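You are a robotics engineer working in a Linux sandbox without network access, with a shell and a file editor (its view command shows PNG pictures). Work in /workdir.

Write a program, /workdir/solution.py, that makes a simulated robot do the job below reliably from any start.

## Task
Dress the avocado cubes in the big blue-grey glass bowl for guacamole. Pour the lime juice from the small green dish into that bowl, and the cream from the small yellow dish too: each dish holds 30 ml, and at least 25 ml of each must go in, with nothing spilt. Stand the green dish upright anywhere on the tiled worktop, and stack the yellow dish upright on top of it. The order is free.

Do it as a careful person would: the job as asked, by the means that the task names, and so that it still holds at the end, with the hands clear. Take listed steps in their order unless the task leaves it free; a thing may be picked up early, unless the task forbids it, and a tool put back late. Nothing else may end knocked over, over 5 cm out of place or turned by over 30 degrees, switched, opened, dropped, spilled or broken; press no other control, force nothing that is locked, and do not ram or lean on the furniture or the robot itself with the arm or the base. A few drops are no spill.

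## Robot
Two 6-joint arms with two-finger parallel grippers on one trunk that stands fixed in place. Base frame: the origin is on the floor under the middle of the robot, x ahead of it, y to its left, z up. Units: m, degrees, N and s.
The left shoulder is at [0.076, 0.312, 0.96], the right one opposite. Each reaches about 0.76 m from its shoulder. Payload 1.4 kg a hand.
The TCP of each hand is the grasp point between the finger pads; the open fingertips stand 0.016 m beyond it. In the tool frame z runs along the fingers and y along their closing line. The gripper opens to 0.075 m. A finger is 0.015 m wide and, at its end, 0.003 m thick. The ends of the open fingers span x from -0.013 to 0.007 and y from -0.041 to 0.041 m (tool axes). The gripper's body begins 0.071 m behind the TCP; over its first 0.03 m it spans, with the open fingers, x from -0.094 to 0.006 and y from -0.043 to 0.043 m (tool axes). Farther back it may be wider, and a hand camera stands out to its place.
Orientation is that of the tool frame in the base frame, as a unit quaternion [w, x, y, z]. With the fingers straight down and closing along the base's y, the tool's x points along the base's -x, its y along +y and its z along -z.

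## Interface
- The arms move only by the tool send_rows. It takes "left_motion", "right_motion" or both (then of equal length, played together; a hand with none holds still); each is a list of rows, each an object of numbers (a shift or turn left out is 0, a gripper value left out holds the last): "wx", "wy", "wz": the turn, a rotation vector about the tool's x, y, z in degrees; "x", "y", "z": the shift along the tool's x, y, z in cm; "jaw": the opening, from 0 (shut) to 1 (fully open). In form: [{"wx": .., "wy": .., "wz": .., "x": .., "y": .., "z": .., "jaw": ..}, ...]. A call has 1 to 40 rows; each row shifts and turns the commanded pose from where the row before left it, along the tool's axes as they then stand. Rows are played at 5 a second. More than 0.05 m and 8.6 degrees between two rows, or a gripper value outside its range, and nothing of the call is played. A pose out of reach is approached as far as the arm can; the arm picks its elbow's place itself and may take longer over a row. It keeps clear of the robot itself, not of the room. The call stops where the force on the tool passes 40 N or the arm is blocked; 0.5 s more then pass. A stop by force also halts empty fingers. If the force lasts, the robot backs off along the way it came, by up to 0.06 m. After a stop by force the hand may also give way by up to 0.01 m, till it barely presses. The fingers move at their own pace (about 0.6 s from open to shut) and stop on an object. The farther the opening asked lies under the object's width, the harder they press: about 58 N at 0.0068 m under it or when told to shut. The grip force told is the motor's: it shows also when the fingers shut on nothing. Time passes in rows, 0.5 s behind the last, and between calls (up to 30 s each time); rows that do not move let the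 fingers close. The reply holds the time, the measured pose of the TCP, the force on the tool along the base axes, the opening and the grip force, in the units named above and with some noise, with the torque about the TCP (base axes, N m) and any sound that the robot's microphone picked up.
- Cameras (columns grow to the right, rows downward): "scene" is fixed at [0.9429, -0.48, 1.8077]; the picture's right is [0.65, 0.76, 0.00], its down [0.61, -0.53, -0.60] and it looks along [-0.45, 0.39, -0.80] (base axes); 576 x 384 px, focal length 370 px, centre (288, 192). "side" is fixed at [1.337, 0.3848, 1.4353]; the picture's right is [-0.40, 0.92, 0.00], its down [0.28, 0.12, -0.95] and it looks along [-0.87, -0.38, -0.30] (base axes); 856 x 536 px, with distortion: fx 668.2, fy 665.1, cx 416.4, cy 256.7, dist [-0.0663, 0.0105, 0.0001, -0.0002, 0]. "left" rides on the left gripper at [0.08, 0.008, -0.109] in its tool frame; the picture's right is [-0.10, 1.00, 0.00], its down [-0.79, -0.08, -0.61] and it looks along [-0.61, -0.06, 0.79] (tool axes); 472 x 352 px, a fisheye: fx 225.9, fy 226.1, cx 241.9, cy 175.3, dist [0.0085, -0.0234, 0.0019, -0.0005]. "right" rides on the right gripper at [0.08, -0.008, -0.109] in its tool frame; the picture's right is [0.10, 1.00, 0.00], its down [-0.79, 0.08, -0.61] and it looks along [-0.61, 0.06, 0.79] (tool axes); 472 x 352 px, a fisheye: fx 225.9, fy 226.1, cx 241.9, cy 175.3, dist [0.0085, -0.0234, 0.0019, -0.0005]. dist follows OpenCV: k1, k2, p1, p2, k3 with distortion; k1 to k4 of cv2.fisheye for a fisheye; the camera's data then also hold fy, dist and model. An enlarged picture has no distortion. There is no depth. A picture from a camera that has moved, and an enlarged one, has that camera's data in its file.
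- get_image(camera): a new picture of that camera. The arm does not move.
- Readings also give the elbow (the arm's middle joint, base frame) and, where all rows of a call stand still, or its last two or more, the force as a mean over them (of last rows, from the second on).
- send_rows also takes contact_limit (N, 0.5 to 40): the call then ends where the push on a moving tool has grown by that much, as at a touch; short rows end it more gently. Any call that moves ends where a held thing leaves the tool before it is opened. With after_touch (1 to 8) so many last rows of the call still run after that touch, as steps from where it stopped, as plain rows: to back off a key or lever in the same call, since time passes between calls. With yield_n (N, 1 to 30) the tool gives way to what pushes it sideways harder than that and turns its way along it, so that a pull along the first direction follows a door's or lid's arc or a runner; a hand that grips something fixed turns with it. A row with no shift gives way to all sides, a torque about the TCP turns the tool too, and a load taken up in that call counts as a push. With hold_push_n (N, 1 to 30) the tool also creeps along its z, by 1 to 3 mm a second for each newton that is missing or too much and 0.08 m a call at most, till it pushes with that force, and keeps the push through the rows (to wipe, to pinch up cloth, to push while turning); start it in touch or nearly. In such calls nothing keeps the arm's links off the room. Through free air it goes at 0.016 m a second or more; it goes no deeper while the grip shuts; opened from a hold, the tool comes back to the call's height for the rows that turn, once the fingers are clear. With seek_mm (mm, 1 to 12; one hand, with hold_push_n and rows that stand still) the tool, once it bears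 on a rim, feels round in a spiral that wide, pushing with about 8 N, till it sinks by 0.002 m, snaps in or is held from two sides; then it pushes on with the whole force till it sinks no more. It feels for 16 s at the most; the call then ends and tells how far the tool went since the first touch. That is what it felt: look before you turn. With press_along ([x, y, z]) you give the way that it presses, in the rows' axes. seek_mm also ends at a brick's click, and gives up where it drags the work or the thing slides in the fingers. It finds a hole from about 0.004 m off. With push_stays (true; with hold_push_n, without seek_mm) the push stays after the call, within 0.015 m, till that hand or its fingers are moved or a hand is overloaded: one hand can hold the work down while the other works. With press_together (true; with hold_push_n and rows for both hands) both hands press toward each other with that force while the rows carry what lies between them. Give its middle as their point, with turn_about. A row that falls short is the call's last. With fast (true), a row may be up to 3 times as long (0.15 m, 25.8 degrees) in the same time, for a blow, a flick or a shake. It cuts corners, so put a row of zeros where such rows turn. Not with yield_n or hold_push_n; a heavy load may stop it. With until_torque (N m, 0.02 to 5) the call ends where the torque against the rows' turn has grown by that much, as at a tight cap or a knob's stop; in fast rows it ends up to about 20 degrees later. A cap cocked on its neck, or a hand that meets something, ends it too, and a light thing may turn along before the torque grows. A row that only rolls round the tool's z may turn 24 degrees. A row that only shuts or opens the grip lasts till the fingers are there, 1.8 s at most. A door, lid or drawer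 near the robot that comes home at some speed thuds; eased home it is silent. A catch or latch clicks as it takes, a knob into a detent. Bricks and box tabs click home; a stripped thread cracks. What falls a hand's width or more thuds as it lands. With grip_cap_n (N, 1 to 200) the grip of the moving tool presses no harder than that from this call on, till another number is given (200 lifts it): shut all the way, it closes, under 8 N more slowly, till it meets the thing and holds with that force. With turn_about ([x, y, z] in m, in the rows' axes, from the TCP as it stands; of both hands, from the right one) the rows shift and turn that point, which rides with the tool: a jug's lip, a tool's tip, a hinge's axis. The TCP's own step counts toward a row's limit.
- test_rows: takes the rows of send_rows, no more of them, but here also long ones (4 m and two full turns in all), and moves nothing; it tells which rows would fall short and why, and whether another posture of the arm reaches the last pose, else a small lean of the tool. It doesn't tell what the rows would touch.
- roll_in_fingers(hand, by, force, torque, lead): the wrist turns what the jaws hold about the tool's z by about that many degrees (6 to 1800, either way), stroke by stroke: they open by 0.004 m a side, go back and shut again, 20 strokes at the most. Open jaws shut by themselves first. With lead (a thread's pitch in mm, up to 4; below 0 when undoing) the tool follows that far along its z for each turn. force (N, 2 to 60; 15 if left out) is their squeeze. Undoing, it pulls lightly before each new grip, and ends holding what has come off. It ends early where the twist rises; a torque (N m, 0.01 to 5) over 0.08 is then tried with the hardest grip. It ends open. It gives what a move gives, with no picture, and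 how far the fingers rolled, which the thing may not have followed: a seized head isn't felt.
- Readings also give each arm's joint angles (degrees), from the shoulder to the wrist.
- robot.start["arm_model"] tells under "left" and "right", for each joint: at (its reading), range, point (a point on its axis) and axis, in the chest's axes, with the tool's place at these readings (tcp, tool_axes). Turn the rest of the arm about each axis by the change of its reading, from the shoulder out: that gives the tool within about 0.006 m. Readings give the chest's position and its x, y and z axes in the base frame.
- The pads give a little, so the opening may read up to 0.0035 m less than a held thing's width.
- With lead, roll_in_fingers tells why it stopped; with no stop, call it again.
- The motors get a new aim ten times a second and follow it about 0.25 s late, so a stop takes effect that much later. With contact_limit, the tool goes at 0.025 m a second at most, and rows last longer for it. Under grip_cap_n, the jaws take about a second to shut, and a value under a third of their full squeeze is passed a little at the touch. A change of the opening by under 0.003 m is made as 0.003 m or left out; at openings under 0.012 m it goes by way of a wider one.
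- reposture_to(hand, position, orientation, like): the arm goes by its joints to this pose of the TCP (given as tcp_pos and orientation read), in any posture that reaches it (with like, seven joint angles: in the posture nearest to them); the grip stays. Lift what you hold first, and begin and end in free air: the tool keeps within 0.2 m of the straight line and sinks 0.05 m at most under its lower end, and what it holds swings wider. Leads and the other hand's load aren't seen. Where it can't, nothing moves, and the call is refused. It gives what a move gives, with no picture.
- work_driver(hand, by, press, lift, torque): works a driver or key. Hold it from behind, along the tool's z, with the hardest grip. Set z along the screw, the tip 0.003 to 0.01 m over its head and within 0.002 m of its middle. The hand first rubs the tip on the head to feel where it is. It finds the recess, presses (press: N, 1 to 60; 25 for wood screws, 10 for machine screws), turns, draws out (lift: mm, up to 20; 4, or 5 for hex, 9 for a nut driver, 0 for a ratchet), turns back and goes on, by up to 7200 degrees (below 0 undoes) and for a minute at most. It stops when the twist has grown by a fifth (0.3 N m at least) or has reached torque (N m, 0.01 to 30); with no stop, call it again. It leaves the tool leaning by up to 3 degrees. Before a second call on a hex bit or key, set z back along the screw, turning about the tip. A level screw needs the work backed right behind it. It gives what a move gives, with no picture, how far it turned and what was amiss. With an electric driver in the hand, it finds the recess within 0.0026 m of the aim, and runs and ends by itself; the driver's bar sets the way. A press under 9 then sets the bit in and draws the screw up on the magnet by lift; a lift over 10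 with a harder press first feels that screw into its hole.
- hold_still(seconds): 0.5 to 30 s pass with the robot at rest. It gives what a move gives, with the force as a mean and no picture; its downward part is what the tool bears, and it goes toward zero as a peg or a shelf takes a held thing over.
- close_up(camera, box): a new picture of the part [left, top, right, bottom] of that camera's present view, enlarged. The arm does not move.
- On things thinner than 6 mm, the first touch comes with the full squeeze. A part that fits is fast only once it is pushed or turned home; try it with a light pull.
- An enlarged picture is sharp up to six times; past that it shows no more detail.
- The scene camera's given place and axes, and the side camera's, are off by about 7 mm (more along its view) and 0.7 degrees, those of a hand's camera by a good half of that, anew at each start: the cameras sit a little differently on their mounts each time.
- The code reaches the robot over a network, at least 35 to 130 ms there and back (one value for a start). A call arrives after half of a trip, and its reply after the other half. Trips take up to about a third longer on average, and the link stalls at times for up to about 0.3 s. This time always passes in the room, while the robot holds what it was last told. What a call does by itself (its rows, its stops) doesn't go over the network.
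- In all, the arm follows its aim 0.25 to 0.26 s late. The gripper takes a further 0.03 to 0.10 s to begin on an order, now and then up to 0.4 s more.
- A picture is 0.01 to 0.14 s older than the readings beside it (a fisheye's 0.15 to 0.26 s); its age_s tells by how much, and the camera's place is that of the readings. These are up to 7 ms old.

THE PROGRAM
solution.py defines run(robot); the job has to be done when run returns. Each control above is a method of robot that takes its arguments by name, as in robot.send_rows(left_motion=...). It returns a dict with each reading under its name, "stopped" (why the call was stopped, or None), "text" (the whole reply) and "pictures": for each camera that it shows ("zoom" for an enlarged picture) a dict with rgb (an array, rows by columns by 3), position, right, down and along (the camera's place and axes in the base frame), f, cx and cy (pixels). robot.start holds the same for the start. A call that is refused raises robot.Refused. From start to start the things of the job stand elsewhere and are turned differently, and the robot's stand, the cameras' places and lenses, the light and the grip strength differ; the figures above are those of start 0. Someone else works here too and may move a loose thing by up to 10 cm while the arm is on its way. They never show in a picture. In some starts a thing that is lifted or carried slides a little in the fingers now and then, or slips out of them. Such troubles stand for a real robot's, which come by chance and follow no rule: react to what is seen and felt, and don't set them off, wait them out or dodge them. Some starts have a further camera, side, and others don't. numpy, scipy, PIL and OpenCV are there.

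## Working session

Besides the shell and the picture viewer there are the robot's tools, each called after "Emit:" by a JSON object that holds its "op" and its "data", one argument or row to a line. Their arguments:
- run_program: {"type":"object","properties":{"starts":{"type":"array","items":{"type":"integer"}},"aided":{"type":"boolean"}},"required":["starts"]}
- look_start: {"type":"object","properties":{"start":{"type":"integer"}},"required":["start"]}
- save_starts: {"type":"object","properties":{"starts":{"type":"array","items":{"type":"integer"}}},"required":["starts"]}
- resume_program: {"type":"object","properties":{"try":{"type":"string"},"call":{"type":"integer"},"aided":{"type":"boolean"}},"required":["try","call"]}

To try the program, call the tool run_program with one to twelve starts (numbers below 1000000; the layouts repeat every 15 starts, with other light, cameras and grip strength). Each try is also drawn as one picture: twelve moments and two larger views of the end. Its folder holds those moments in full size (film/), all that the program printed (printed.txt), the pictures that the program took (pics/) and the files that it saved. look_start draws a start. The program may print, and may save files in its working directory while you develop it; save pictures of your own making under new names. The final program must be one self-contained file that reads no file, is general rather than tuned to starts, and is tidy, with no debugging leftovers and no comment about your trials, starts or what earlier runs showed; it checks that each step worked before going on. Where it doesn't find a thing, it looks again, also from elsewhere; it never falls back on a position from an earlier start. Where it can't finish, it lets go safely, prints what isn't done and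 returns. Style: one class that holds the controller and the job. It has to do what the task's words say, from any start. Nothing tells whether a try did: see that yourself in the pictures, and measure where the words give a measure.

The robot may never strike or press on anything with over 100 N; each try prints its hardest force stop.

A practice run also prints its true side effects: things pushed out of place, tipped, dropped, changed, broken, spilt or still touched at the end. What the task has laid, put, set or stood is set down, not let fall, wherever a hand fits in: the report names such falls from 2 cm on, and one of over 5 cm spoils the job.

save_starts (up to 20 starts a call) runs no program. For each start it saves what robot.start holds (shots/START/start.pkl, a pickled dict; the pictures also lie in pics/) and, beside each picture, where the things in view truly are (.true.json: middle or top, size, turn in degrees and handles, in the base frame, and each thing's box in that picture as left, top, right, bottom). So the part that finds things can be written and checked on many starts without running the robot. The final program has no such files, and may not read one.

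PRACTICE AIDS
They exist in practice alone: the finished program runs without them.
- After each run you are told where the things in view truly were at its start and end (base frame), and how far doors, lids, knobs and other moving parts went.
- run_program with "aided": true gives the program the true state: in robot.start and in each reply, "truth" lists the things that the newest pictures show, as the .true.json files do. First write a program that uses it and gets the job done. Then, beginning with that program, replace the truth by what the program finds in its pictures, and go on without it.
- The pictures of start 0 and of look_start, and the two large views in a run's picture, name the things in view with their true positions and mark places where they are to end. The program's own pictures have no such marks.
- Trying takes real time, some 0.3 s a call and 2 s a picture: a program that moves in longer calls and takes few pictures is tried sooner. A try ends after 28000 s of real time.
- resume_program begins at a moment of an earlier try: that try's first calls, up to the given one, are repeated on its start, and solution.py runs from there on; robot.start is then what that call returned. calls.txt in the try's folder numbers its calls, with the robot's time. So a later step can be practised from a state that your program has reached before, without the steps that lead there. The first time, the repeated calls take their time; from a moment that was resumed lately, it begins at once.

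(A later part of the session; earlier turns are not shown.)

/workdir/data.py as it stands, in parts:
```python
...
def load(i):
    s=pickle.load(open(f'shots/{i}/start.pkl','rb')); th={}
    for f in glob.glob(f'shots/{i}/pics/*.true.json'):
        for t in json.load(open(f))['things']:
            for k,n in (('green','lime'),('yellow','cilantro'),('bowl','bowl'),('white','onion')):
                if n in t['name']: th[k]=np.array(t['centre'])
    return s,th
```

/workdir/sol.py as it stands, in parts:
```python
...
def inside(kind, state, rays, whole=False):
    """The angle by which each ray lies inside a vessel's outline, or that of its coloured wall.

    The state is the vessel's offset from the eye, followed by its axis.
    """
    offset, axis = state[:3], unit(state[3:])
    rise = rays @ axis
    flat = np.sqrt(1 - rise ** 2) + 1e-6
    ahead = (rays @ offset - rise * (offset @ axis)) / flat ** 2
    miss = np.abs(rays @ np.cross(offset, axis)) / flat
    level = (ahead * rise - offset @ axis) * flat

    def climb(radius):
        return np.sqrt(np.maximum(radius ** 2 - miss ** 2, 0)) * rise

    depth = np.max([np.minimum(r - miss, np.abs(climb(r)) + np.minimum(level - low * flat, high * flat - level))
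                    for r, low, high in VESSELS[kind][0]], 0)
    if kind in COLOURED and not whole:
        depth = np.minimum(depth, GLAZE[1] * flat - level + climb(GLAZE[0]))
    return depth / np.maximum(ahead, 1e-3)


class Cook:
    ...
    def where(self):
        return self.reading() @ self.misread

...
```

Emit:
{"op": "run_program", "data": {
  "starts": [1,0,6,8],
  "aided": true
}}

```text
start 1: the program ran to its end; ended at 205 s after 110 calls; force stops 0; side effects: none; picture: runs/012_start1/film.png
truly, at the start (base frame, m): dish of lime juice middle [0.6, -0.23, 0.933], turned 90.0 degrees; blue glass mixing bowl middle [0.543, -0.031, 0.964], turned 90.0 degrees; tiled worktop top [0.88, -0.23, 0.91], turned 90.0 degrees; dish of chopped cilantro middle [0.601, -0.342, 0.933], turned -87.0 degrees; scored avocado cube middle [0.42, 0.396, 0.955], turned 12.0 degrees; scored avocado cube middle [0.421, 0.366, 0.956], turned 12.0 degrees; scored avocado cube middle [0.443, 0.401, 0.953], turned 12.0 degrees; part-spooned avocado half middle [0.443, 0.387, 0.954], turned 12.0 degrees; steel tablespoon middle [0.395, -0.047, 0.918], turned -84.0 degrees; scored avocado cube middle [0.411, 0.328, 0.954], turned 2.0 degrees; scored avocado cube middle [0.442, 0.369, 0.955], turned 12.0 degrees; scored avocado cube middle [0.459, 0.448, 0.952], turned -5.0 degrees; scored avocado cube middle [0.462, 0.47, 0.95], turned -5.0 degrees; scored avocado cube middle [0.407, 0.297, 0.955], turned 2.0 degrees; avocado cube middle [0.53, -0.085, 0.923], turned 87.0 degrees; scored avocado cube middle [0.437, 0.328, 0.952], turned 2.0 degrees
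truly, at the end (base frame, m): dish of lime juice middle [0.675, -0.23, 0.933], turned 97.0 degrees; blue glass mixing bowl middle [0.543, -0.031, 0.964], turned 90.0 degrees; tiled worktop top [0.88, -0.23, 0.91], turned 90.0 degrees; dish of chopped cilantro middle [0.674, -0.23, 0.979], turned -102.0 degrees; scored avocado cube middle [0.42, 0.396, 0.955], turned 12.0 degrees; scored avocado cube middle [0.421, 0.366, 0.956], turned 12.0 degrees; scored avocado cube middle [0.443, 0.401, 0.953], turned 12.0 degrees; part-spooned avocado half middle [0.443, 0.387, 0.954], turned 12.0 degrees; scored avocado cube middle [0.411, 0.328, 0.954], turned 2.0 degrees; scored avocado cube middle [0.442, 0.369, 0.955], turned 12.0 degrees; scored avocado cube middle [0.459, 0.448, 0.952], turned -5.0 degrees; scored avocado cube middle [0.462, 0.47, 0.95], turned -5.0 degrees; scored avocado cube middle [0.407, 0.297, 0.955], turned 2.0 degrees; scored avocado cube middle [0.437, 0.328, 0.952], turned 2.0 degrees; scored avocado cube middle [0.481, 0.445, 0.952], turned -5.0 degrees; small avocado half middle [0.482, 0.459, 0.95], turned -5.0 degrees
Done: both dishes are poured, and the yellow one stands on the green one.

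start 0: the program ran to its end; ended at 201 s after 114 calls; force stops 0; side effects: none; picture: runs/012_start0/film.png
truly, at the start (base frame, m): dish of lime juice middle [0.581, -0.25, 0.933], turned -173.0 degrees; blue glass mixing bowl middle [0.543, -0.031, 0.964], turned 90.0 degrees; tiled worktop top [0.88, -0.23, 0.91], turned 90.0 degrees; dish of chopped cilantro middle [0.691, -0.345, 0.933], turned -95.0 degrees; scored avocado cube middle [0.42, 0.396, 0.955], turned 12.0 degrees; scored avocado cube middle [0.421, 0.366, 0.956], turned 12.0 degrees; scored avocado cube middle [0.443, 0.401, 0.953], turned 12.0 degrees; steel tablespoon middle [0.395, -0.047, 0.918], turned -84.0 degrees; part-spooned avocado half middle [0.443, 0.387, 0.954], turned 12.0 degrees; scored avocado cube middle [0.459, 0.448, 0.952], turned -5.0 degrees; scored avocado cube middle [0.442, 0.369, 0.955], turned 12.0 degrees; scored avocado cube middle [0.411, 0.328, 0.954], turned 2.0 degrees; scored avocado cube middle [0.462, 0.47, 0.95], turned -5.0 degrees; avocado cube middle [0.53, -0.085, 0.923], turned 87.0 degrees; scored avocado cube middle [0.407, 0.297, 0.955], turned 2.0 degrees; avocado cube middle [0.493, -0.062, 0.928], turned 97.0 degrees
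truly, at the end (base frame, m): dish of lime juice middle [0.579, -0.257, 0.933], turned -178.0 degrees; blue glass mixing bowl middle [0.543, -0.031, 0.964], turned 90.0 degrees; tiled worktop top [0.88, -0.23, 0.91], turned 90.0 degrees; dish of chopped cilantro middle [0.578, -0.255, 0.979], turned -86.0 degrees; scored avocado cube middle [0.42, 0.396, 0.955], turned 12.0 degrees; scored avocado cube middle [0.421, 0.366, 0.956], turned 12.0 degrees; scored avocado cube middle [0.443, 0.401, 0.953], turned 12.0 degrees; part-spooned avocado half middle [0.443, 0.387, 0.954], turned 12.0 degrees; scored avocado cube middle [0.459, 0.448, 0.952], turned -5.0 degrees; scored avocado cube middle [0.442, 0.369, 0.955], turned 12.0 degrees; scored avocado cube middle [0.411, 0.328, 0.954], turned 2.0 degrees; scored avocado cube middle [0.462, 0.47, 0.95], turned -5.0 degrees; scored avocado cube middle [0.407, 0.297, 0.955], turned 2.0 degrees; scored avocado cube middle [0.481, 0.445, 0.952], turned -5.0 degrees; scored avocado cube middle [0.437, 0.328, 0.952], turned 2.0 degrees; small avocado half middle [0.482, 0.459, 0.95], turned -5.0 degrees
Done: both dishes are poured, and the yellow one stands on the green one.

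start 6: the program ran to its end; ended at 243 s after 138 calls; force stops 0; side effects: none; picture: runs/012_start6/film.png
truly, at the start (base frame, m): dish of lime juice middle [0.6, -0.33, 0.933], turned 90.0 degrees; blue glass mixing bowl middle [0.543, -0.131, 0.964], turned 90.0 degrees; tiled worktop top [0.88, -0.33, 0.91], turned 90.0 degrees; dish of chopped cilantro middle [0.736, -0.353, 0.933], turned -40.0 degrees; steel tablespoon middle [0.395, -0.147, 0.918], turned -84.0 degrees; scored avocado cube middle [0.42, 0.296, 0.955], turned 12.0 degrees; scored avocado cube middle [0.421, 0.266, 0.956], turned 12.0 degrees; scored avocado cube middle [0.443, 0.301, 0.953], turned 12.0 degrees; scored avocado cube middle [0.459, 0.348, 0.952], turned -5.0 degrees; scored avocado cube middle [0.462, 0.37, 0.95], turned -5.0 degrees; part-spooned avocado half middle [0.443, 0.287, 0.954], turned 12.0 degrees; scored avocado cube middle [0.442, 0.269, 0.955], turned 12.0 degrees; small avocado half middle [0.482, 0.359, 0.95], turned -5.0 degrees; scored avocado cube middle [0.483, 0.371, 0.949], turned -5.0 degrees; scored avocado cube middle [0.481, 0.345, 0.952], turned -5.0 degrees; scored avocado cube middle [0.411, 0.228, 0.954], turned 2.0 degrees
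truly, at the end (base frame, m): dish of lime juice middle [0.562, -0.4, 0.933], turned 78.0 degrees; blue glass mixing bowl middle [0.543, -0.131, 0.964], turned 90.0 degrees; tiled worktop top [0.88, -0.33, 0.91], turned 90.0 degrees; dish of chopped cilantro middle [0.568, -0.401, 0.979], turned -29.0 degrees; scored avocado cube middle [0.42, 0.296, 0.955], turned 12.0 degrees; scored avocado cube middle [0.421, 0.266, 0.956], turned 12.0 degrees; scored avocado cube middle [0.443, 0.301, 0.953], turned 12.0 degrees; scored avocado cube middle [0.459, 0.348, 0.952], turned -5.0 degrees; scored avocado cube middle [0.462, 0.37, 0.95], turned -5.0 degrees; part-spooned avocado half middle [0.443, 0.287, 0.954], turned 12.0 degrees; scored avocado cube middle [0.442, 0.269, 0.955], turned 12.0 degrees; small avocado half middle [0.482, 0.359, 0.95], turned -5.0 degrees; scored avocado cube middle [0.483, 0.371, 0.949], turned -5.0 degrees; scored avocado cube middle [0.481, 0.345, 0.952], turned -5.0 degrees; scored avocado cube middle [0.411, 0.228, 0.954], turned 2.0 degrees; scored avocado cube middle [0.504, 0.369, 0.951], turned -5.0 degrees
Setback: the green dish is not in the fingers
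Done: both dishes are poured, and the yellow one stands on the green one.

start 8: the program ran to its end; ended at 204 s after 114 calls; force stops 0; side effects: none; picture: runs/012_start8/film.png
truly, at the start (base frame, m): dish of lime juice middle [0.59, -0.212, 0.933], turned 176.0 degrees; blue glass mixing bowl middle [0.543, -0.031, 0.964], turned 90.0 degrees; tiled worktop top [0.88, -0.23, 0.91], turned 90.0 degrees; dish of chopped cilantro middle [0.728, -0.33, 0.933], turned 162.0 degrees; scored avocado cube middle [0.42, 0.396, 0.955], turned 12.0 degrees; scored avocado cube middle [0.421, 0.366, 0.956], turned 12.0 degrees; scored avocado cube middle [0.443, 0.401, 0.953], turned 12.0 degrees; part-spooned avocado half middle [0.443, 0.387, 0.954], turned 12.0 degrees; scored avocado cube middle [0.411, 0.328, 0.954], turned 2.0 degrees; scored avocado cube middle [0.442, 0.369, 0.955], turned 12.0 degrees; steel tablespoon middle [0.395, -0.047, 0.918], turned -84.0 degrees; scored avocado cube middle [0.459, 0.448, 0.952], turned -5.0 degrees; scored avocado cube middle [0.462, 0.47, 0.95], turned -5.0 degrees; scored avocado cube middle [0.407, 0.297, 0.955], turned 2.0 degrees; avocado cube middle [0.53, -0.085, 0.923], turned 87.0 degrees; scored avocado cube middle [0.437, 0.328, 0.952], turned 2.0 degrees
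truly, at the end (base frame, m): dish of lime juice middle [0.604, -0.254, 0.933], turned 173.0 degrees; blue glass mixing bowl middle [0.543, -0.031, 0.964], turned 90.0 degrees; tiled worktop top [0.88, -0.23, 0.91], turned 90.0 degrees; dish of chopped cilantro middle [0.606, -0.251, 0.979], turned 166.0 degrees; scored avocado cube middle [0.42, 0.396, 0.955], turned 12.0 degrees; scored avocado cube middle [0.421, 0.366, 0.956], turned 12.0 degrees; scored avocado cube middle [0.443, 0.401, 0.953], turned 12.0 degrees; part-spooned avocado half middle [0.443, 0.387, 0.954], turned 12.0 degrees; scored avocado cube middle [0.411, 0.328, 0.954], turned 2.0 degrees; scored avocado cube middle [0.442, 0.369, 0.955], turned 12.0 degrees; scored avocado cube middle [0.459, 0.448, 0.952], turned -5.0 degrees; scored avocado cube middle [0.462, 0.47, 0.95], turned -5.0 degrees; scored avocado cube middle [0.407, 0.297, 0.955], turned 2.0 degrees; scored avocado cube middle [0.437, 0.328, 0.952], turned 2.0 degrees; scored avocado cube middle [0.481, 0.445, 0.952], turned -5.0 degrees; part-spooned avocado half middle [0.433, 0.313, 0.953], turned 2.0 degrees
Done: both dishes are poured, and the yellow one stands on the green one.
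```

View /workdir/runs/012_start6/film.png

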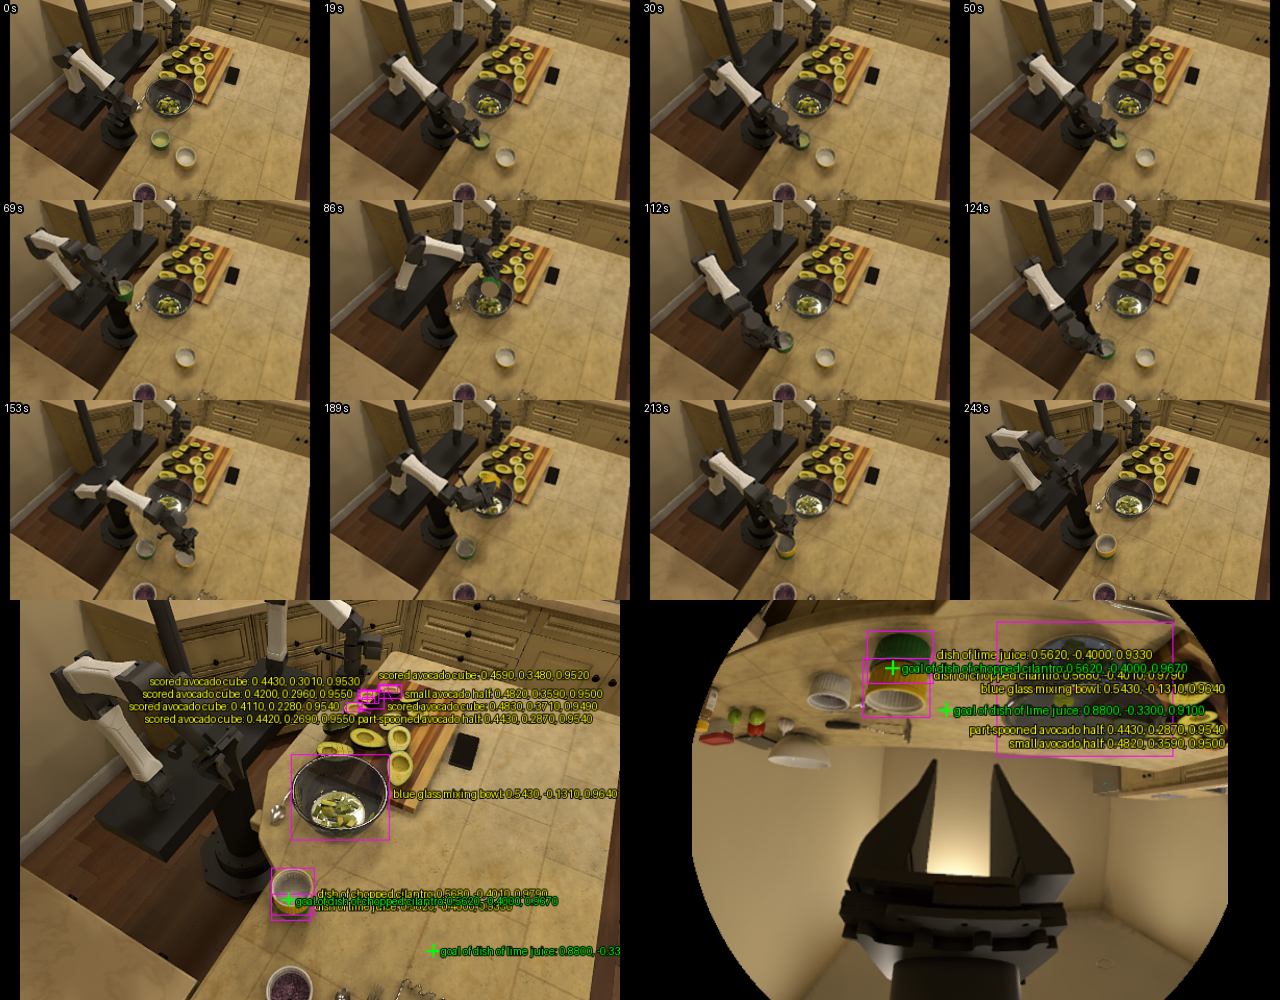

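```bash
cd /workdir; cut -c1-190 runs/012_start6/trace.txt | head -90
```

```text
#1 t2.0 get_ready/line n7 at [ 0.305 -0.301  1.008] err [-2.  0. -2.] w 0.075  
#2 t4.3 get_ready/line n8 at [ 0.37 -0.3   1.14] err [0. 1. 0.] w 0.075  
#5 t6.8 survey/travel n3 at [ 0.37 -0.3   1.14] err [0. 1. 0.] w 0.075  
#7   LOOK survey/level g[-1. 11.  0.] 0.95 b[-5. 12.  0.] 0.87 y[ 2. 15.  0.] 0.89 w[ 0.675 -0.56   0.933] 0.87 mis [-0.1  2.3  0.1] [ 8.  0. -1.] 
   PLAN plan_grasp [-1.0, 0.0, 54.5, 0.007] 0.0s
#8 t12.8 pick/travel n10 at [ 0.562 -0.357  1.007] err [-5.  1. -2.] w 0.0332  
#9 t14.1 pick/settle n2 at [ 0.566 -0.358  1.011] err [-0.  0.  2.] w 0.0332  
#11   LOOK pick/level g[-7.  1.  0.] 0.96 y[-6.  5.  0.] 0.78 w[ 0.665 -0.57   0.933] 0.83 mis [-0.4  2.8  0.6] [11.  2. -0.] 
   PLAN plan_grasp [-1.0, 0.0, 54.5, 0.007] 0.0s
#12 t18.8 pick/home_in/line n6 at [ 0.584 -0.368  0.982] err [1. 0. 4.] w 0.0332  
#13 t19.8 pick/home_in/settle n2 at [ 0.584 -0.369  0.98 ] err [ 1. -0.  1.] w 0.0332  
#15   LOOK pick/home_in/level g[-9. -1.  0.] 0.96 b[-12.   1.   0.] 0.74 mis [-0.5  2.8  0.7] [11.  2. -0.] 
#16 t24.3 pick/home_in/line n6 at [ 0.596 -0.37   0.954] err [3. 0. 5.] w 0.0332  
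#17 t25.3 pick/home_in/settle n2 at [ 0.594 -0.369  0.949] err [1. 0. 0.] w 0.0332  
#19   LOOK pick/home_in/level g[-5.  2.  0.] 0.93 b[-12.   2.   0.] 0.72 mis [-1.   1.   1.5] [9. 4. 4.] 
#20 t29.9 pick/grip n5 at [ 0.599 -0.367  0.948] err [1. 0. 0.] w 0.0088  
#21 t32.0 pick/rise/line n8 at [ 0.587 -0.366  1.013] err [ 9. -1.  4.] w 0.0 g [0.59, -0.336, 0.933] t0 stopped in row 8 (right hand): the held thing left the tool; the commanded pose is no
#22 t32.8 recover/let_go n1 at [ 0.587 -0.366  1.012] err [ 0.  0. -0.] w 0.0  
#23 t34.6 recover/let_go/grip n5 at [ 0.587 -0.366  1.012] err [ 0.  0. -0.] w 0.033  
#24 t36.6 recover/rise/line n7 at [ 0.568 -0.363  1.053] err [  1.   0. -10.] w 0.033  
   PLAN recover None 0.0s
#25 t39.0 survey/travel n9 at [ 0.37  -0.3    1.141] err [ 0. -0.  1.] w 0.033  
#27   LOOK survey/level b[-5. 11.  0.] 0.87 w[ 0.674 -0.56   0.933] 0.88 g[-1. 10.  0.] 0.94 mis [-0.2  2.   0.4] [9. 1. 0.] 
   PLAN plan_grasp [-1.0, 0.0, 54.5, 0.007] 0.0s
#28 t44.9 pick/travel n10 at [ 0.552 -0.366  1.008] err [-4. -0. -1.] w 0.033  
#30   LOOK pick/level g[-8.  1.  0.] 0.96 b[-15.   1.   0.] 0.80 y[-6.  7.  0.] 0.84 w[ 0.663 -0.567  0.933] 0.86 mis [-0.5  2.8  0.8] [11.  2. -0.] 
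   PLAN plan_grasp [-1.0, 0.0, 54.5, 0.007] 0.0s
#31 t50.0 pick/home_in/line n6 at [ 0.57  -0.372  0.983] err [-2.  1.  4.] w 0.033  
#32 t51.0 pick/home_in/settle n2 at [ 0.571 -0.373  0.98 ] err [-1.  0.  1.] w 0.033  
#34   LOOK pick/home_in/level g[-9. -1.  0.] 0.96 b[-607. -750.    0.] 1.00 mis [-0.4  2.7  0.8] [11.  2. -0.] 
#35 t55.4 pick/home_in/line n6 at [ 0.584 -0.377  0.953] err [ 1. -1.  4.] w 0.033  
#36 t56.4 pick/home_in/settle n2 at [ 0.583 -0.377  0.951] err [-0. -1.  2.] w 0.033  
#38   LOOK pick/home_in/level g[-6. -0.  0.] 0.93 mis [-0.9  0.7  1.5] [9. 4. 4.] 
#39 t60.8 pick/grip n5 at [ 0.588 -0.374  0.95 ] err [1. 0. 1.] w 0.0078  
#40 t63.0 pick/rise/line n8 at [ 0.568 -0.37   0.991] err [  1.   1. -17.] w 0.0078 g [0.572, -0.332, 0.973] t1  
#42   LOOK pick/level w[ 0.659 -0.563  0.933] 0.74 b[-8.  6.  0.] 0.77 mis [-0.8  2.   1.4] [13.  4.  3.] HOLD [14.9 38.2  8.6] lean 56.2 roll 2.1 e[-9. -0. -1.]
#43 t69.5 pour/survey/travel n16 at [ 0.37  -0.301  1.109] err [ 0. -1. -1.] w 0.0078 g [0.376, -0.267, 1.095] t2  
#45   LOOK pour/survey/level b[-5. 13.  0.] 0.89 w[ 0.672 -0.557  0.933] 0.85 y[ 3. 16.  0.] 0.97 mis [-0.4  2.   0.8] [12.  2.  2.] HOLD [15.  38.8  9.4] lean 56.7 roll 1.9 e[-6.  4. -2.]
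   PLAN pour room 16 [  40.   31.   85.  -11.  158. -102.] tilt 110 [ 0.003 -0.02   0.122]
#46 t76.4 pour/travel n15 at [ 0.559 -0.177  1.102] err [-2. -5. -1.] w 0.0078 g [0.547, -0.143, 1.086] t2  
#48   LOOK pour/level b[-7.  4.  0.] 0.92 y[ 2. 12.  0.] 0.97 mis [-0.6  2.3  1.1] [12.  3.  1.] HOLD [15.1 38.8  9.7] lean 56.9 roll 2.2 e[-8.  1. -0.]
   PLAN pour room 16 [  40.   30.   87.  -12.  157. -102.] tilt 110 [ 0.003 -0.02   0.122]
#49 t80.0 pour/line n2 at [ 0.558 -0.181  1.102] err [-1. -1. -1.] w 0.0078 g [0.547, -0.145, 1.086] t2  
#50 t86.2 pour n28 at [ 0.547 -0.118  1.121] err [-1. -2.  6.] w 0.0077 g [0.547, -0.136, 1.082] t109  
#51 t87.3 pour/settle n2 at [ 0.547 -0.118  1.117] err [-1. -1.  2.] w 0.0077 g [0.548, -0.136, 1.078] t110  
#54   LOOK pour/level mis [-0.6  2.3  1.1] [12.  3.  1.] HOLD [15.2 38.6  8.7] lean 56.7 roll 1.7 e[ -9. -11.  10.]
#55 t100.6 pour n28 at [ 0.562 -0.181  1.09 ] err [  3.  -0. -12.] w 0.0078 g [0.55, -0.145, 1.073] t1  
#56 t104.3 stand_on_worktop/survey/travel n15 at [ 0.37  -0.3    1.111] err [ 0. -0.  1.] w 0.0077 g [0.376, -0.264, 1.095] t3  
#58   LOOK stand_on_worktop/survey/level b[-5. 11.  0.] 0.90 w[ 0.671 -0.56   0.933] 0.86 y[ 2. 14.  0.] 0.96 mis [-0.3  2.1  0.7] [11.  2.  1.] HOLD [15.1 38.9  9.7] lean 56.8 roll 2.1 e[-6
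   PLAN plan_spot [[0.55, -0.4, 0.933], 0] 0.4s
#59 t111.5 stand_on_worktop/travel n16 at [ 0.544 -0.439  1.006] err [-6.  1. -3.] w 0.0077 g [0.552, -0.397, 0.991] t2  
#61   LOOK stand_on_worktop/level w[-7.  6.  0.] 0.80 mis [-0.7  3.1  1.4] [15.  3.  1.] HOLD [15.  38.5  9.4] lean 56.4 roll 2.2 e[-11.  -1.  -3.]
#62 t116.0 stand_on_worktop/line n6 at [ 0.547 -0.439  0.974] err [-3.  0.  5.] w 0.0077 g [0.559, -0.4, 0.961] t3  
#63 t117.0 stand_on_worktop/settle n2 at [ 0.548 -0.439  0.966] err [-2. -0. -3.] w 0.0077 g [0.559, -0.4, 0.953] t2  
#64 t118.0 stand_on_worktop/settle n2 at [ 0.549 -0.439  0.967] err [-1. -0. -2.] w 0.0077 g [0.56, -0.4, 0.953] t3  
#66   LOOK stand_on_worktop/level mis [-0.7  3.1  1.4] [15.  3.  1.] HOLD [15.  38.9 10.2] lean 57.2 roll 2.3 e[-11.   0.  -3.]
#67 t122.1 stand_on_worktop/set_down/line n9 at [ 0.551 -0.441  0.951] err [ 1. -1.  4.] w 0.0077 g [0.562, -0.401, 0.937] t4  
#68 t122.8 stand_on_worktop/set_down n1 at [ 0.549 -0.44   0.949] err [-0. -1.  1.] w 0.0077 g [0.561, -0.4, 0.935] t3  
#69 t123.6 stand_on_worktop/set_down n1 at [ 0.55  -0.44   0.949] err [ 0. -0.  1.] w 0.0077 g [0.561, -0.4, 0.935] t4  
#70 t124.5 stand_on_worktop/set_down n1 at [ 0.549 -0.44   0.948] err [-0. -1.  1.] w 0.0077 g [0.561, -0.4, 0.935] t4  
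#71 t125.7 stand_on_worktop/set_down/line n3 at [ 0.55  -0.44   0.948] err [ 0. -1.  5.] w 0.0077 g [0.561, -0.4, 0.936] t4  
#72 t126.5 stand_on_worktop/set_down/let_go n1 at [ 0.549 -0.441  0.949] err [-0. -0.  0.] w 0.0077  
#73 t128.3 stand_on_worktop/set_down/let_go/grip n5 at [ 0.549 -0.441  0.949] err [-0. -0.  0.] w 0.0326  
#74 t130.5 stand_on_worktop/set_down/rise/line n8 at [ 0.519 -0.432  1.   ] err [-2.  1. -8.] w 0.0326  
#75 t133.1 survey/travel n10 at [ 0.37  -0.3    1.135] err [-0. -0. -5.] w 0.0326  
#77   LOOK survey/level g[0. 8. 0.] 0.94 b[-5. 11.  0.] 0.91 w[ 0.672 -0.562  0.933] 0.87 y[ 2. 13.  0.] 0.95 mis [0.  2.3 0.5] [ 9.  0. -1.] 
#78 t137.7 survey/travel n3 at [ 0.369 -0.302  1.139] err [-1. -1. -1.] w 0.0326  
#80   LOOK survey/level g[1. 8. 0.] 0.95 b[-4. 11.  0.] 0.90 y[ 3. 13.  0.] 0.95 w[ 0.673 -0.562  0.933] 0.87 mis [0.  2.2 0.5] [ 9.  0. -1.] 
   PLAN plan_grasp [1.0, 5.0, 57.5, 2.347] 0.0s
#81 t144.5 pick/travel n14 at [ 0.699 -0.303  1.012] err [-4.  1.  4.] w 0.0326  
#82 t145.5 pick/settle n2 at [ 0.702 -0.304  1.012] err [-1. -0.  4.] w 0.0326  
#84   LOOK pick/level y[-4. -1.  0.] 0.97 mis [-0.1  2.4  0.7] [12.  1.  1.] 
   PLAN plan_grasp [1.0, -1.0, 57.5, 2.041] 0.0s
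#85 t149.0 pick/home_in/line n6 at [ 0.722 -0.316  0.981] err [-0. -1.  3.] w 0.0326  
#86 t150.0 pick/home_in/settle n2 at [ 0.723 -0.316  0.981] err [-0. -1.  3.] w 0.0326  
#88   LOOK pick/home_in/level y[-4. -1.  0.] 0.98 mis [-0.   2.1  0.5] [12.  0.  1.] 
#89 t153.4 pick/home_in/line n6 at [ 0.734 -0.316  0.95 ] err [-2. -1.  1.] w 0.0326  
#91   LOOK pick/home_in/level y[-2. -1.  0.] 0.96 mis [0.2 1.  0.3] [11. -0.  3.] 
#92 t157.3 pick/grip n5 at [ 0.736 -0.317  0.95 ] err [-1. -1.  1.] w 0.0087  
#93 t159.5 pick/rise/line n8 at [ 0.719 -0.316  0.987] err [  2.  -1. -21.] w 0.0077 y [0.721, -0.354, 0.967] t1  
#95   LOOK pick/level mis [0.2 1.  0.3] [11. -0.  3.] HOLD [ 14.9 -39.1  10.3] lean 56.8 roll -0.8 e[-2. -1.  2.]
#96 t166.4 pour/survey/travel n23 at [ 0.371 -0.299  1.113] err [1. 1. 3.] w 0.0077 y [0.373, -0.341, 1.097] t1  
#98   LOOK pour/survey/level g[3. 7. 0.] 0.95 b[-4. 10.  0.] 0.91 w[ 0.677 -0.565  0.933] 0.86 mis [-0.   2.   0.5] [10.  0.  1.] HOLD [ 15.1 -39.1  10.1] lean 57.0 roll -0.6 e[-4.  3. -0.]
   PLAN pour room 20 [ 0. 30. 79. 16. 22. 90.] tilt 110 [-0.029  0.01   0.122]
#99 t173.6 pour/travel n17 at [ 0.505 -0.072  1.104] err [-4. -0.  0.] w 0.007 y [0.515, -0.118, 1.088] t7  
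#101   LOOK pour/level b[1. 7. 0.] 0.93 mis [ 0.5  1.2 -0.3] [ 7. -2.  1.] HOLD [ 13.6 -39.9  13.4] lean 51.1 roll -0.0 e[-4.  4.  1.]
   PLAN pour room 18 [ -0.  23.  96. -14.  28. 100.] tilt 103 [-0.026  0.012  0.122]
#102 t177.4 pour/line n3 at [ 0.513 -0.073  1.107] err [-4. -1.  2.] w 0.007 y [0.518, -0.114, 1.087] t2  
#103 t183.6 pour n28 at [ 0.537 -0.131  1.122] err [-2.  2.  3.] w 0.0065 y [0.535, -0.11, 1.078] t102  
#106   LOOK pour/level mis [ 0.5  1.2 -0.3] [ 7. -2.  1.] HOLD [ 12.8 -40.3  15. ] lean 48.0 roll 1.0 e[-17.   0.   9.]
```

```bash
cd /workdir && tail -n +91 runs/012_start6/trace.txt | cut -c1-170; python - <<'EOF'
import pickle
L=pickle.load(open('runs/012_start6/log.pkl','rb'))
for t in L[-1]['truth'][:3]: print(t)
print([l['r']['text'][:400] for l in L if l['n']==21])
EOF
python rp.py 012_start6 2 34 -106 -27 -19 -54
```

```text
#107 t196.9 pour n28 at [ 0.513 -0.073  1.107] err [-4. -1.  2.] w 0.0065 y [0.52, -0.117, 1.086] t3  
#108 t201.1 stack/survey/travel n18 at [ 0.371 -0.301  1.11 ] err [ 1. -1.  0.] w 0.0065 y [0.374, -0.34, 1.087] t1  
#110   LOOK stack/survey/level g[6. 2. 0.] 0.97 b[-3.  7.  0.] 0.91 mis [ 0.4  2.  -0.1] [ 9. -1. -0.] HOLD [ 12.9 -40.3  15.2] lean 48.0 roll 0.3 e[-3. -0.  2.]
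#111 t207.4 stack/travel n15 at [ 0.558 -0.356  1.031] err [-7.  1. -3.] w 0.0061 y [0.567, -0.393, 1.008] t3  
#112 t208.4 stack/settle n2 at [ 0.564 -0.357  1.033] err [-1.  0. -1.] w 0.006 y [0.573, -0.394, 1.01] t4  
#114   LOOK stack/level g[-9. -5.  0.] 0.73 b[-20.  -0.   0.] 0.83 w[ 0.656 -0.575  0.933] 0.84 mis [0.3 5.  0. ] [14. -1. -7.] HOLD [ 12.  -40.4  17.9] lean 43.8 roll 0.
#115 t213.1 stack/home_in/line n5 at [ 0.552 -0.365  1.008] err [ 3.  0. -2.] w 0.006 y [0.569, -0.402, 0.984] t3  
#116 t214.1 stack/home_in/settle n2 at [ 0.551 -0.365  1.007] err [ 2. -0. -3.] w 0.0056 y [0.569, -0.402, 0.982] t6  
#117 t215.1 stack/home_in/settle n2 at [ 0.551 -0.365  1.008] err [ 2. -1. -2.] w 0.0056 y [0.569, -0.402, 0.983] t6  
#119   LOOK stack/home_in/level g[-6. -1.  0.] 0.92 b[-13.   1.   0.] 0.84 w[ 0.66  -0.566  0.933] 0.80 mis [-0.4  2.7  0.7] [13.  2.  1.] HOLD [ 11.  -40.4  18.9] lean 3
#120 t220.1 stack/home_in/line n5 at [ 0.549 -0.361  1.015] err [-3. -1.  4.] w 0.0051 y [0.562, -0.403, 0.995] t6  
#121 t221.1 stack/home_in/settle n2 at [ 0.552 -0.361  1.014] err [-0. -0.  3.] w 0.0051 y [0.565, -0.403, 0.994] t5  
#123   LOOK stack/home_in/level g[-5. -1.  0.] 0.91 b[-13.   1.   0.] 0.87 w[ 0.667 -0.572  0.933] 0.75 mis [0.1 2.5 0.3] [11. -0. -0.] HOLD [  9.9 -40.1  20.6] lean 34.8
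#124 t225.6 stack/home_in/line n4 at [ 0.553 -0.362  1.014] err [-1. -1.  3.] w 0.0051 y [0.563, -0.402, 0.992] t0  
#125 t226.6 stack/home_in/settle n2 at [ 0.554 -0.361  1.012] err [ 1. -0.  0.] w 0.0051 y [0.565, -0.402, 0.99] t0  
#127   LOOK stack/home_in/level g[-1. -5.  0.] 0.89 b[-15.  -5.   0.] 0.91 mis [ 1.   1.7 -0.4] [ 9. -3.  0.] HOLD [ 10.1 -40.2  21.2] lean 35.4 roll -0.6 e[-4. -3.  1.]
#128 t231.2 stack/set_down/line n6 at [ 0.559 -0.366  1.003] err [ 3. -0.  3.] w 0.0051 y [0.568, -0.401, 0.979] t0  
#129 t232.1 stack/set_down n1 at [ 0.56  -0.366  1.002] err [ 3. -1.  3.] w 0.0051 y [0.568, -0.401, 0.979] t0  
#130 t232.9 stack/set_down n1 at [ 0.559 -0.365  1.002] err [2. 0. 2.] w 0.0051 y [0.568, -0.401, 0.979] t0  
#131 t233.7 stack/set_down n1 at [ 0.559 -0.365  1.002] err [ 2. -0.  2.] w 0.0051 y [0.568, -0.401, 0.979] t0  
#132 t234.9 stack/set_down/line n3 at [ 0.559 -0.366  1.002] err [ 2. -1.  6.] w 0.0051 y [0.568, -0.401, 0.979] t0  
#133 t235.7 stack/set_down/let_go n1 at [ 0.559 -0.366  1.002] err [-0. -1.  0.] w 0.0051  
#134 t237.5 stack/set_down/let_go/grip n5 at [ 0.558 -0.366  1.   ] err [-1. -1. -2.] w 0.0332  
#135 t239.7 stack/set_down/rise/line n8 at [ 0.528 -0.361  1.055] err [-1.  0. -7.] w 0.0332  
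#136 t242.0 survey/travel n8 at [ 0.367 -0.302  1.14 ] err [-3. -2. -0.] w 0.0332  
#138   LOOK survey/level y[2. 7. 0.] 0.96 b[-2. 11.  0.] 0.91 g[2. 7. 0.] 0.95 w[ 0.674 -0.564  0.933] 0.87 mis [0.3 1.9 0.5] [10. -0.  0.] 
{'name': 'dish of lime juice', 'centre': [0.562, -0.4, 0.933], 'size': [0.09, 0.088, 0.046], 'yaw': 78.0, 'tilt': 0, 'foot_top_z': [0.91, 0.956]}
{'name': 'blue glass mixing bowl', 'centre': [0.543, -0.131, 0.964], 'size': [0.241, 0.241, 0.108], 'yaw': 90.0, 'tilt': 0, 'foot_top_z': [0.91, 1.018]}
{'name': 'tiled worktop', 'top': [0.88, -0.33, 0.91], 'size': [1.88, 0.58], 'yaw': 90.0}
['time: 32.0\nleft_tcp_pos: [0.292, 0.3753, 0.8849]\nleft_orientation: [0.0, 0.006, 1.0, -0.004]\nleft_force: [0.2, -1.2, 0.1]\nleft_torque: [0.0, -0.05, -0.02]\nleft_width: 0.075\nleft_grip_force: 0.0\nleft_joint angles: [-15.4, 7.3, 0.0, 119.0, 53.8, 89.5, -16.1]\nleft_elbow: [0.1121, 0.3142, 1.2221]\nright_tcp_pos: [0.5883, -0.37, 1.0225]\nright_orientation: [0.497, -0.005, 0.868, -0.01]\nright_force: [0.7,']
34 pick/home g[-9. -1.  0.] a[-0. -0.] r-9 0.96 | b[-607. -750.    0.] a[-0.  0.] r436 1.00 | mis [-0.4  2.7  0.8] [11.  2. -0.]
-106 pour b[-10.  -1.   0.] a[-3.8 -0.6] r-10 0.90 | y a[ 16.4 -54. ] r-16 0.92 | mis [ 1.8  0.7 -0.1] [ 4. -8.  1.]
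-27 survey b[-5. 11.  0.] a[-1.  -1.1] r5 0.87 | w a[-3.6  0.3] r0 0.88 | g[-1. 10.  0.] a[-0.5 -1.8] r8 0.94 | mis [-0.2  2.   0.4] [9. 1. 0.]
-19 pick/home g[-5.  2.  0.] a[2.4 1.1] r-10 0.93 | b[-12.   2.   0.] a[-0.7  0. ] r-14 0.72 | mis [-1.   1.   1.5] [9. 4. 4.]
-54 pour b[ -7. -12.   0.] a[-2.2 -2.8] r-11 0.90 | y[-10. -15.   0.] a[ 0.5 -3.4] r3 0.96 | g a[-9.5 53.2] r-12 0.95 | mis [-1.4  2.  -0.3] [9. 8. 2.]/workdir/sol.py:104: RuntimeWarning: invalid value encountered in sqrt
  flat = np.sqrt(1 - rise ** 2) + 1e-6
```

View /workdir/view/a.png

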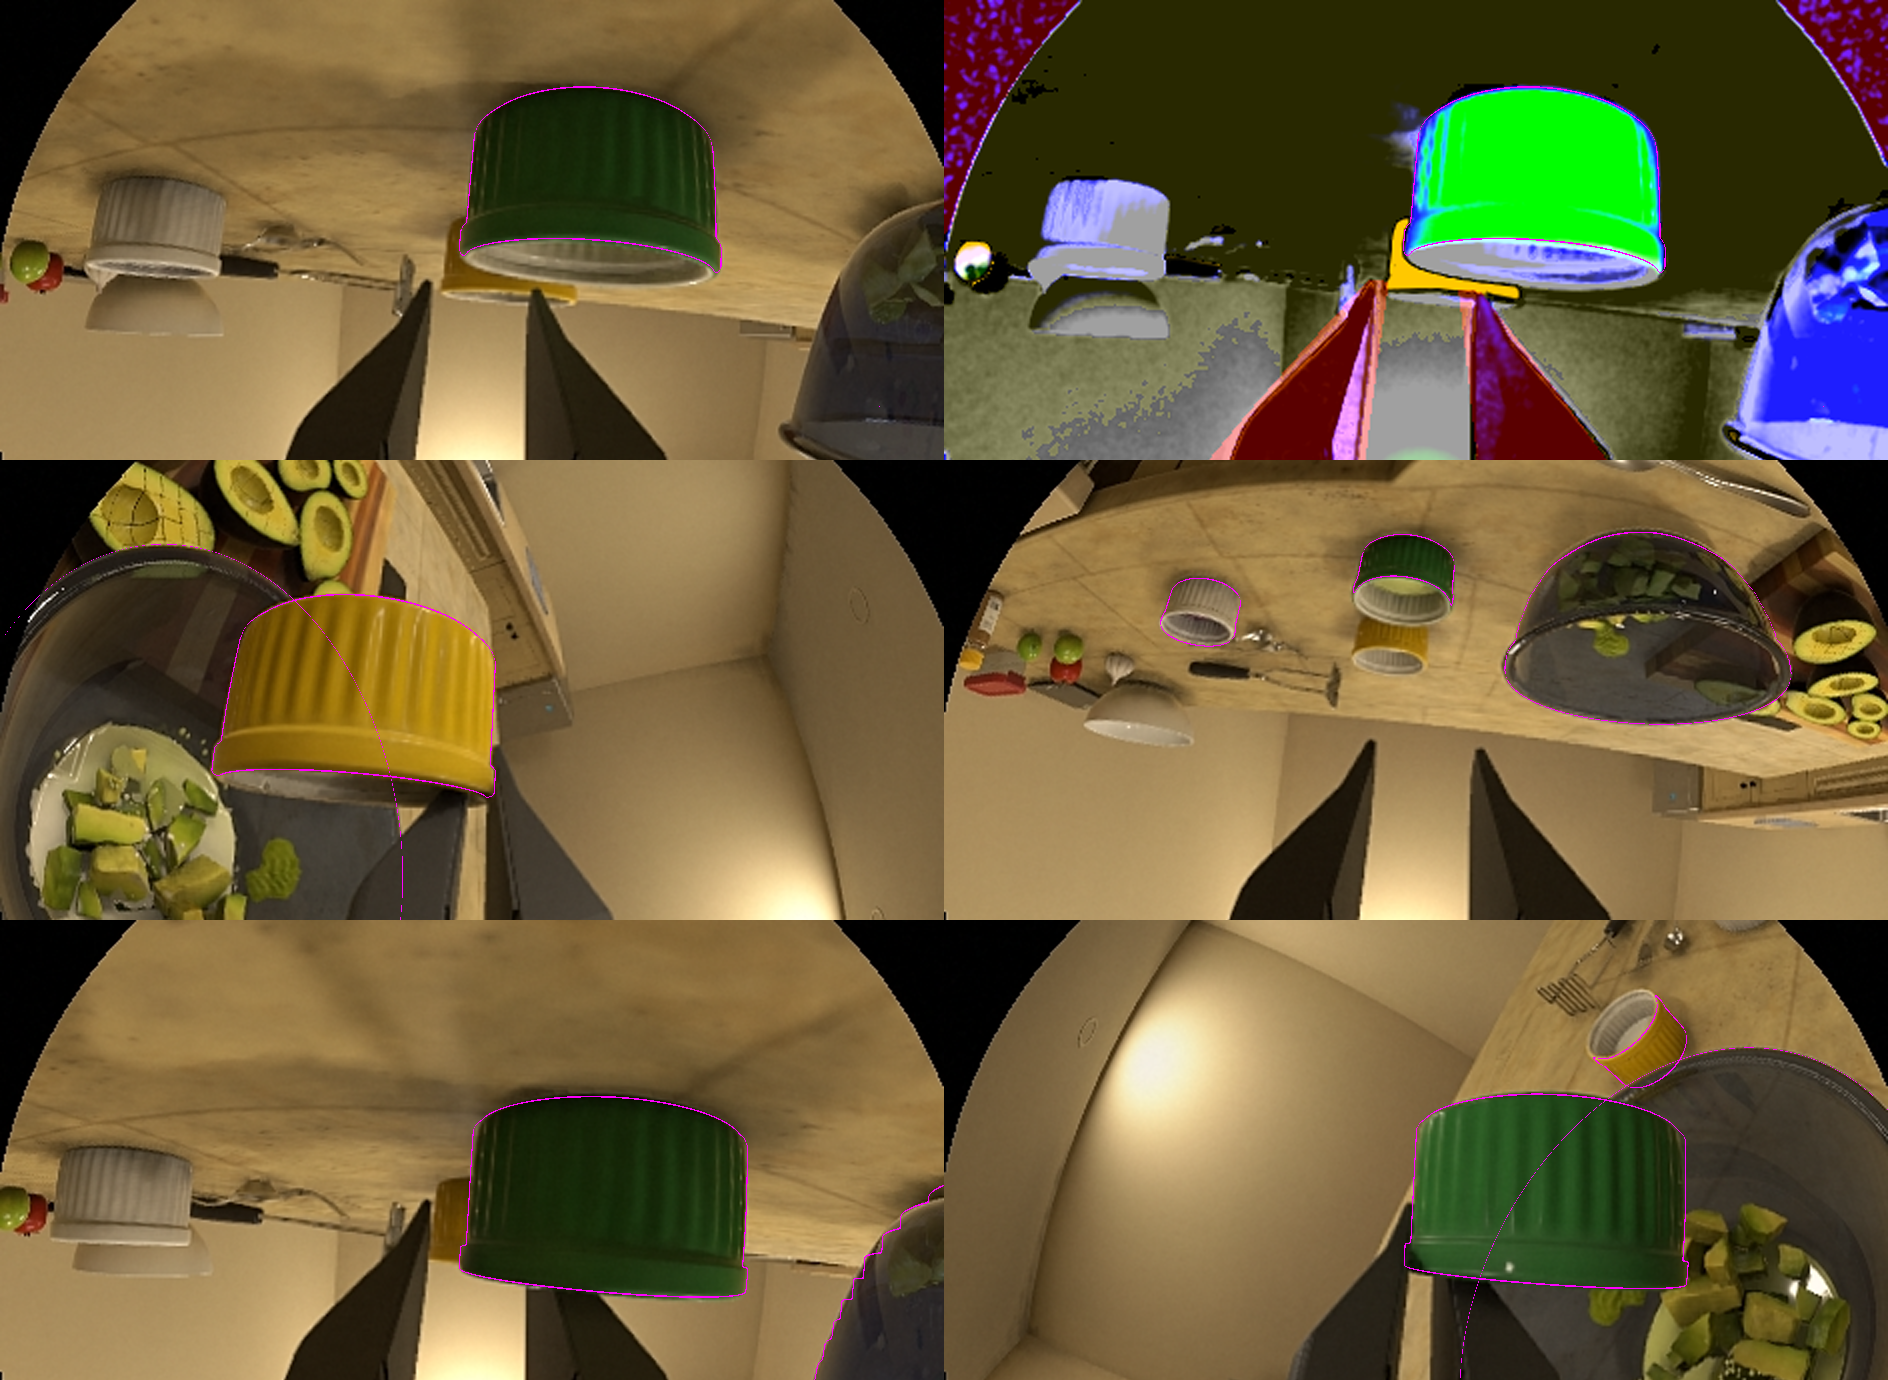

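```bash
cd /workdir && python - <<'EOF'
s=open('sol.py').read()
def rep(a,b):
    global s
    assert s.count(a)==1,(a,s.count(a)); s=s.replace(a,b)
rep("flat = np.sqrt(1 - rise ** 2) + 1e-6","flat = np.sqrt(np.maximum(1 - rise ** 2, 1e-9))")
rep("    return depth / np.maximum(ahead, 1e-3)\n","    distance = rays @ offset\n    return np.where(distance > 0, depth / np.maximum(distance, 0.02), -1)\n")
open('sol.py','w').write(s)
EOF
grep -h "stack.*level" runs/012_start[018]/trace.txt | cut -c1-200; python rp.py 012_start6 2 114 -119 -127 -34 -106
```

```text
#93   LOOK stack/survey/level g[-0. -0.  0.] 0.95 b[10.  7.  0.] 0.95 w[ 0.661 -0.473  0.933] 0.82 mis [-1.3  1.3  1.7] [ 3.  5. -3.] HOLD [15.5 38.8 11.3] lean 53.9 roll 3.4 e[-2.  3.  3.]
#97   LOOK stack/level g[-5.  3.  0.] 0.95 mis [-0.5  2.1  0.7] [ 8.  2. -1.] HOLD [15.3 38.9 11.3] lean 53.8 roll 3.2 e[-5.  4. -3.]
#103   LOOK stack/home_in/level g[3. 7. 0.] 0.95 b[13. 17.  0.] 0.76 mis [-1.1 -0.3  1.4] [4. 4. 3.] HOLD [15.4 38.8 11.3] lean 53.8 roll 3.2 e[ 1.  7. -1.]
#90   LOOK stack/survey/level b[9. 4. 0.] 0.95 g[ 3. -2.  0.] 0.83 w[ 0.665 -0.471  0.933] 0.82 mis [-0.5 -0.2  0.4] [-1.  2. -1.] HOLD [12.2 40.6 12.1] lean 50.5 roll 0.6 e[2. 2. 0.]
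#94   LOOK stack/level g[-2. -3.  0.] 0.92 mis [ 0.8  0.8 -1.3] [ 1. -3. -2.] HOLD [12.  40.5 12. ] lean 50.0 roll 0.7 e[-3. -0. -1.]
#99   LOOK stack/home_in/level g[7. 1. 0.] 0.95 mis [-0.4 -1.7  0.1] [-2.  1.  3.] HOLD [12.3 40.5 12.1] lean 50.2 roll 0.6 e[ 5.  2. -1.]
#89   LOOK stack/survey/level g[-2. -9.  0.] 0.93 b[11. -2.  0.] 0.92 w[ 0.655 -0.482  0.933] 0.82 mis [-0.1  1.7  0.1] [ 6.  1. -2.] HOLD [16.4 40.1 12.7] lean 51.3 roll 1.7 e[-4. -1.  2.]
#93   LOOK stack/level g[-8. -4.  0.] 0.93 mis [ 0.8  3.  -1. ] [11. -3. -2.] HOLD [16.3 40.  12.8] lean 51.0 roll 2.0 e[-8. -3. -2.]
#98   LOOK stack/home_in/level g[-1.  2.  0.] 0.94 mis [ 0.4  1.1 -0.5] [ 8. -1.  2.] HOLD [16.5 40.  12.9] lean 51.2 roll 1.9 e[-3.  2. -1.]
#103   LOOK stack/home_in/level g[-3.  1.  0.] 0.95 mis [ 0.6  1.5 -0.8] [ 8. -2.  1.] HOLD [16.5 40.  12.9] lean 51.1 roll 2.0 e[-4.  1. -1.]
114 stack g[-9. -5.  0.] a[-4.4 -1.6] r5 0.73 | b[-19.   0.   0.] a[-0.3  1.5] r-10 0.83 | w a[-2.5  2.2] r0 0.84 | y a[-4.1 -0.1] r-3 0.98 | mis [0.2 4.9 0.1] [13. -1. -7.]
-119 stack/hom g[-6. -1.  0.] a[ 3.7 -0.1] r-13 0.92 | b[-12.   2.   0.] a[2.3 0.5] r-7 0.84 | w a[0.9 2.5] r0 0.81 | y a[-3.6  0.1] r-13 0.98 | mis [-0.4  2.7  0.7] [13.  2.  1.]
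-127 stack/hom g[-1. -6.  0.] a[ 0.7 -1.5] r-1 0.90 | b[-14.  -5.   0.] a[0.6 0. ] r-8 0.91 | y a[ 0.4 -0.2] r-6 0.97 | mis [ 1.   1.7 -0.4] [ 9. -3.  0.]
-34 pick/home g[-9. -1.  0.] a[-0.2 -0.1] r-9 0.96 | b[-11.   2.   0.] a[0.5 1.9] r1 0.82 | mis [-0.4  2.8  0.8] [11.  2. -1.]
-106 pour b[-24.   4.   0.] a[0.9 1.5] r-29 0.90 | y a[ 16.4 -53.9] r-16 0.92 | mis [ 2.6  0.2 -1.7] [  1. -16.   2.]
```

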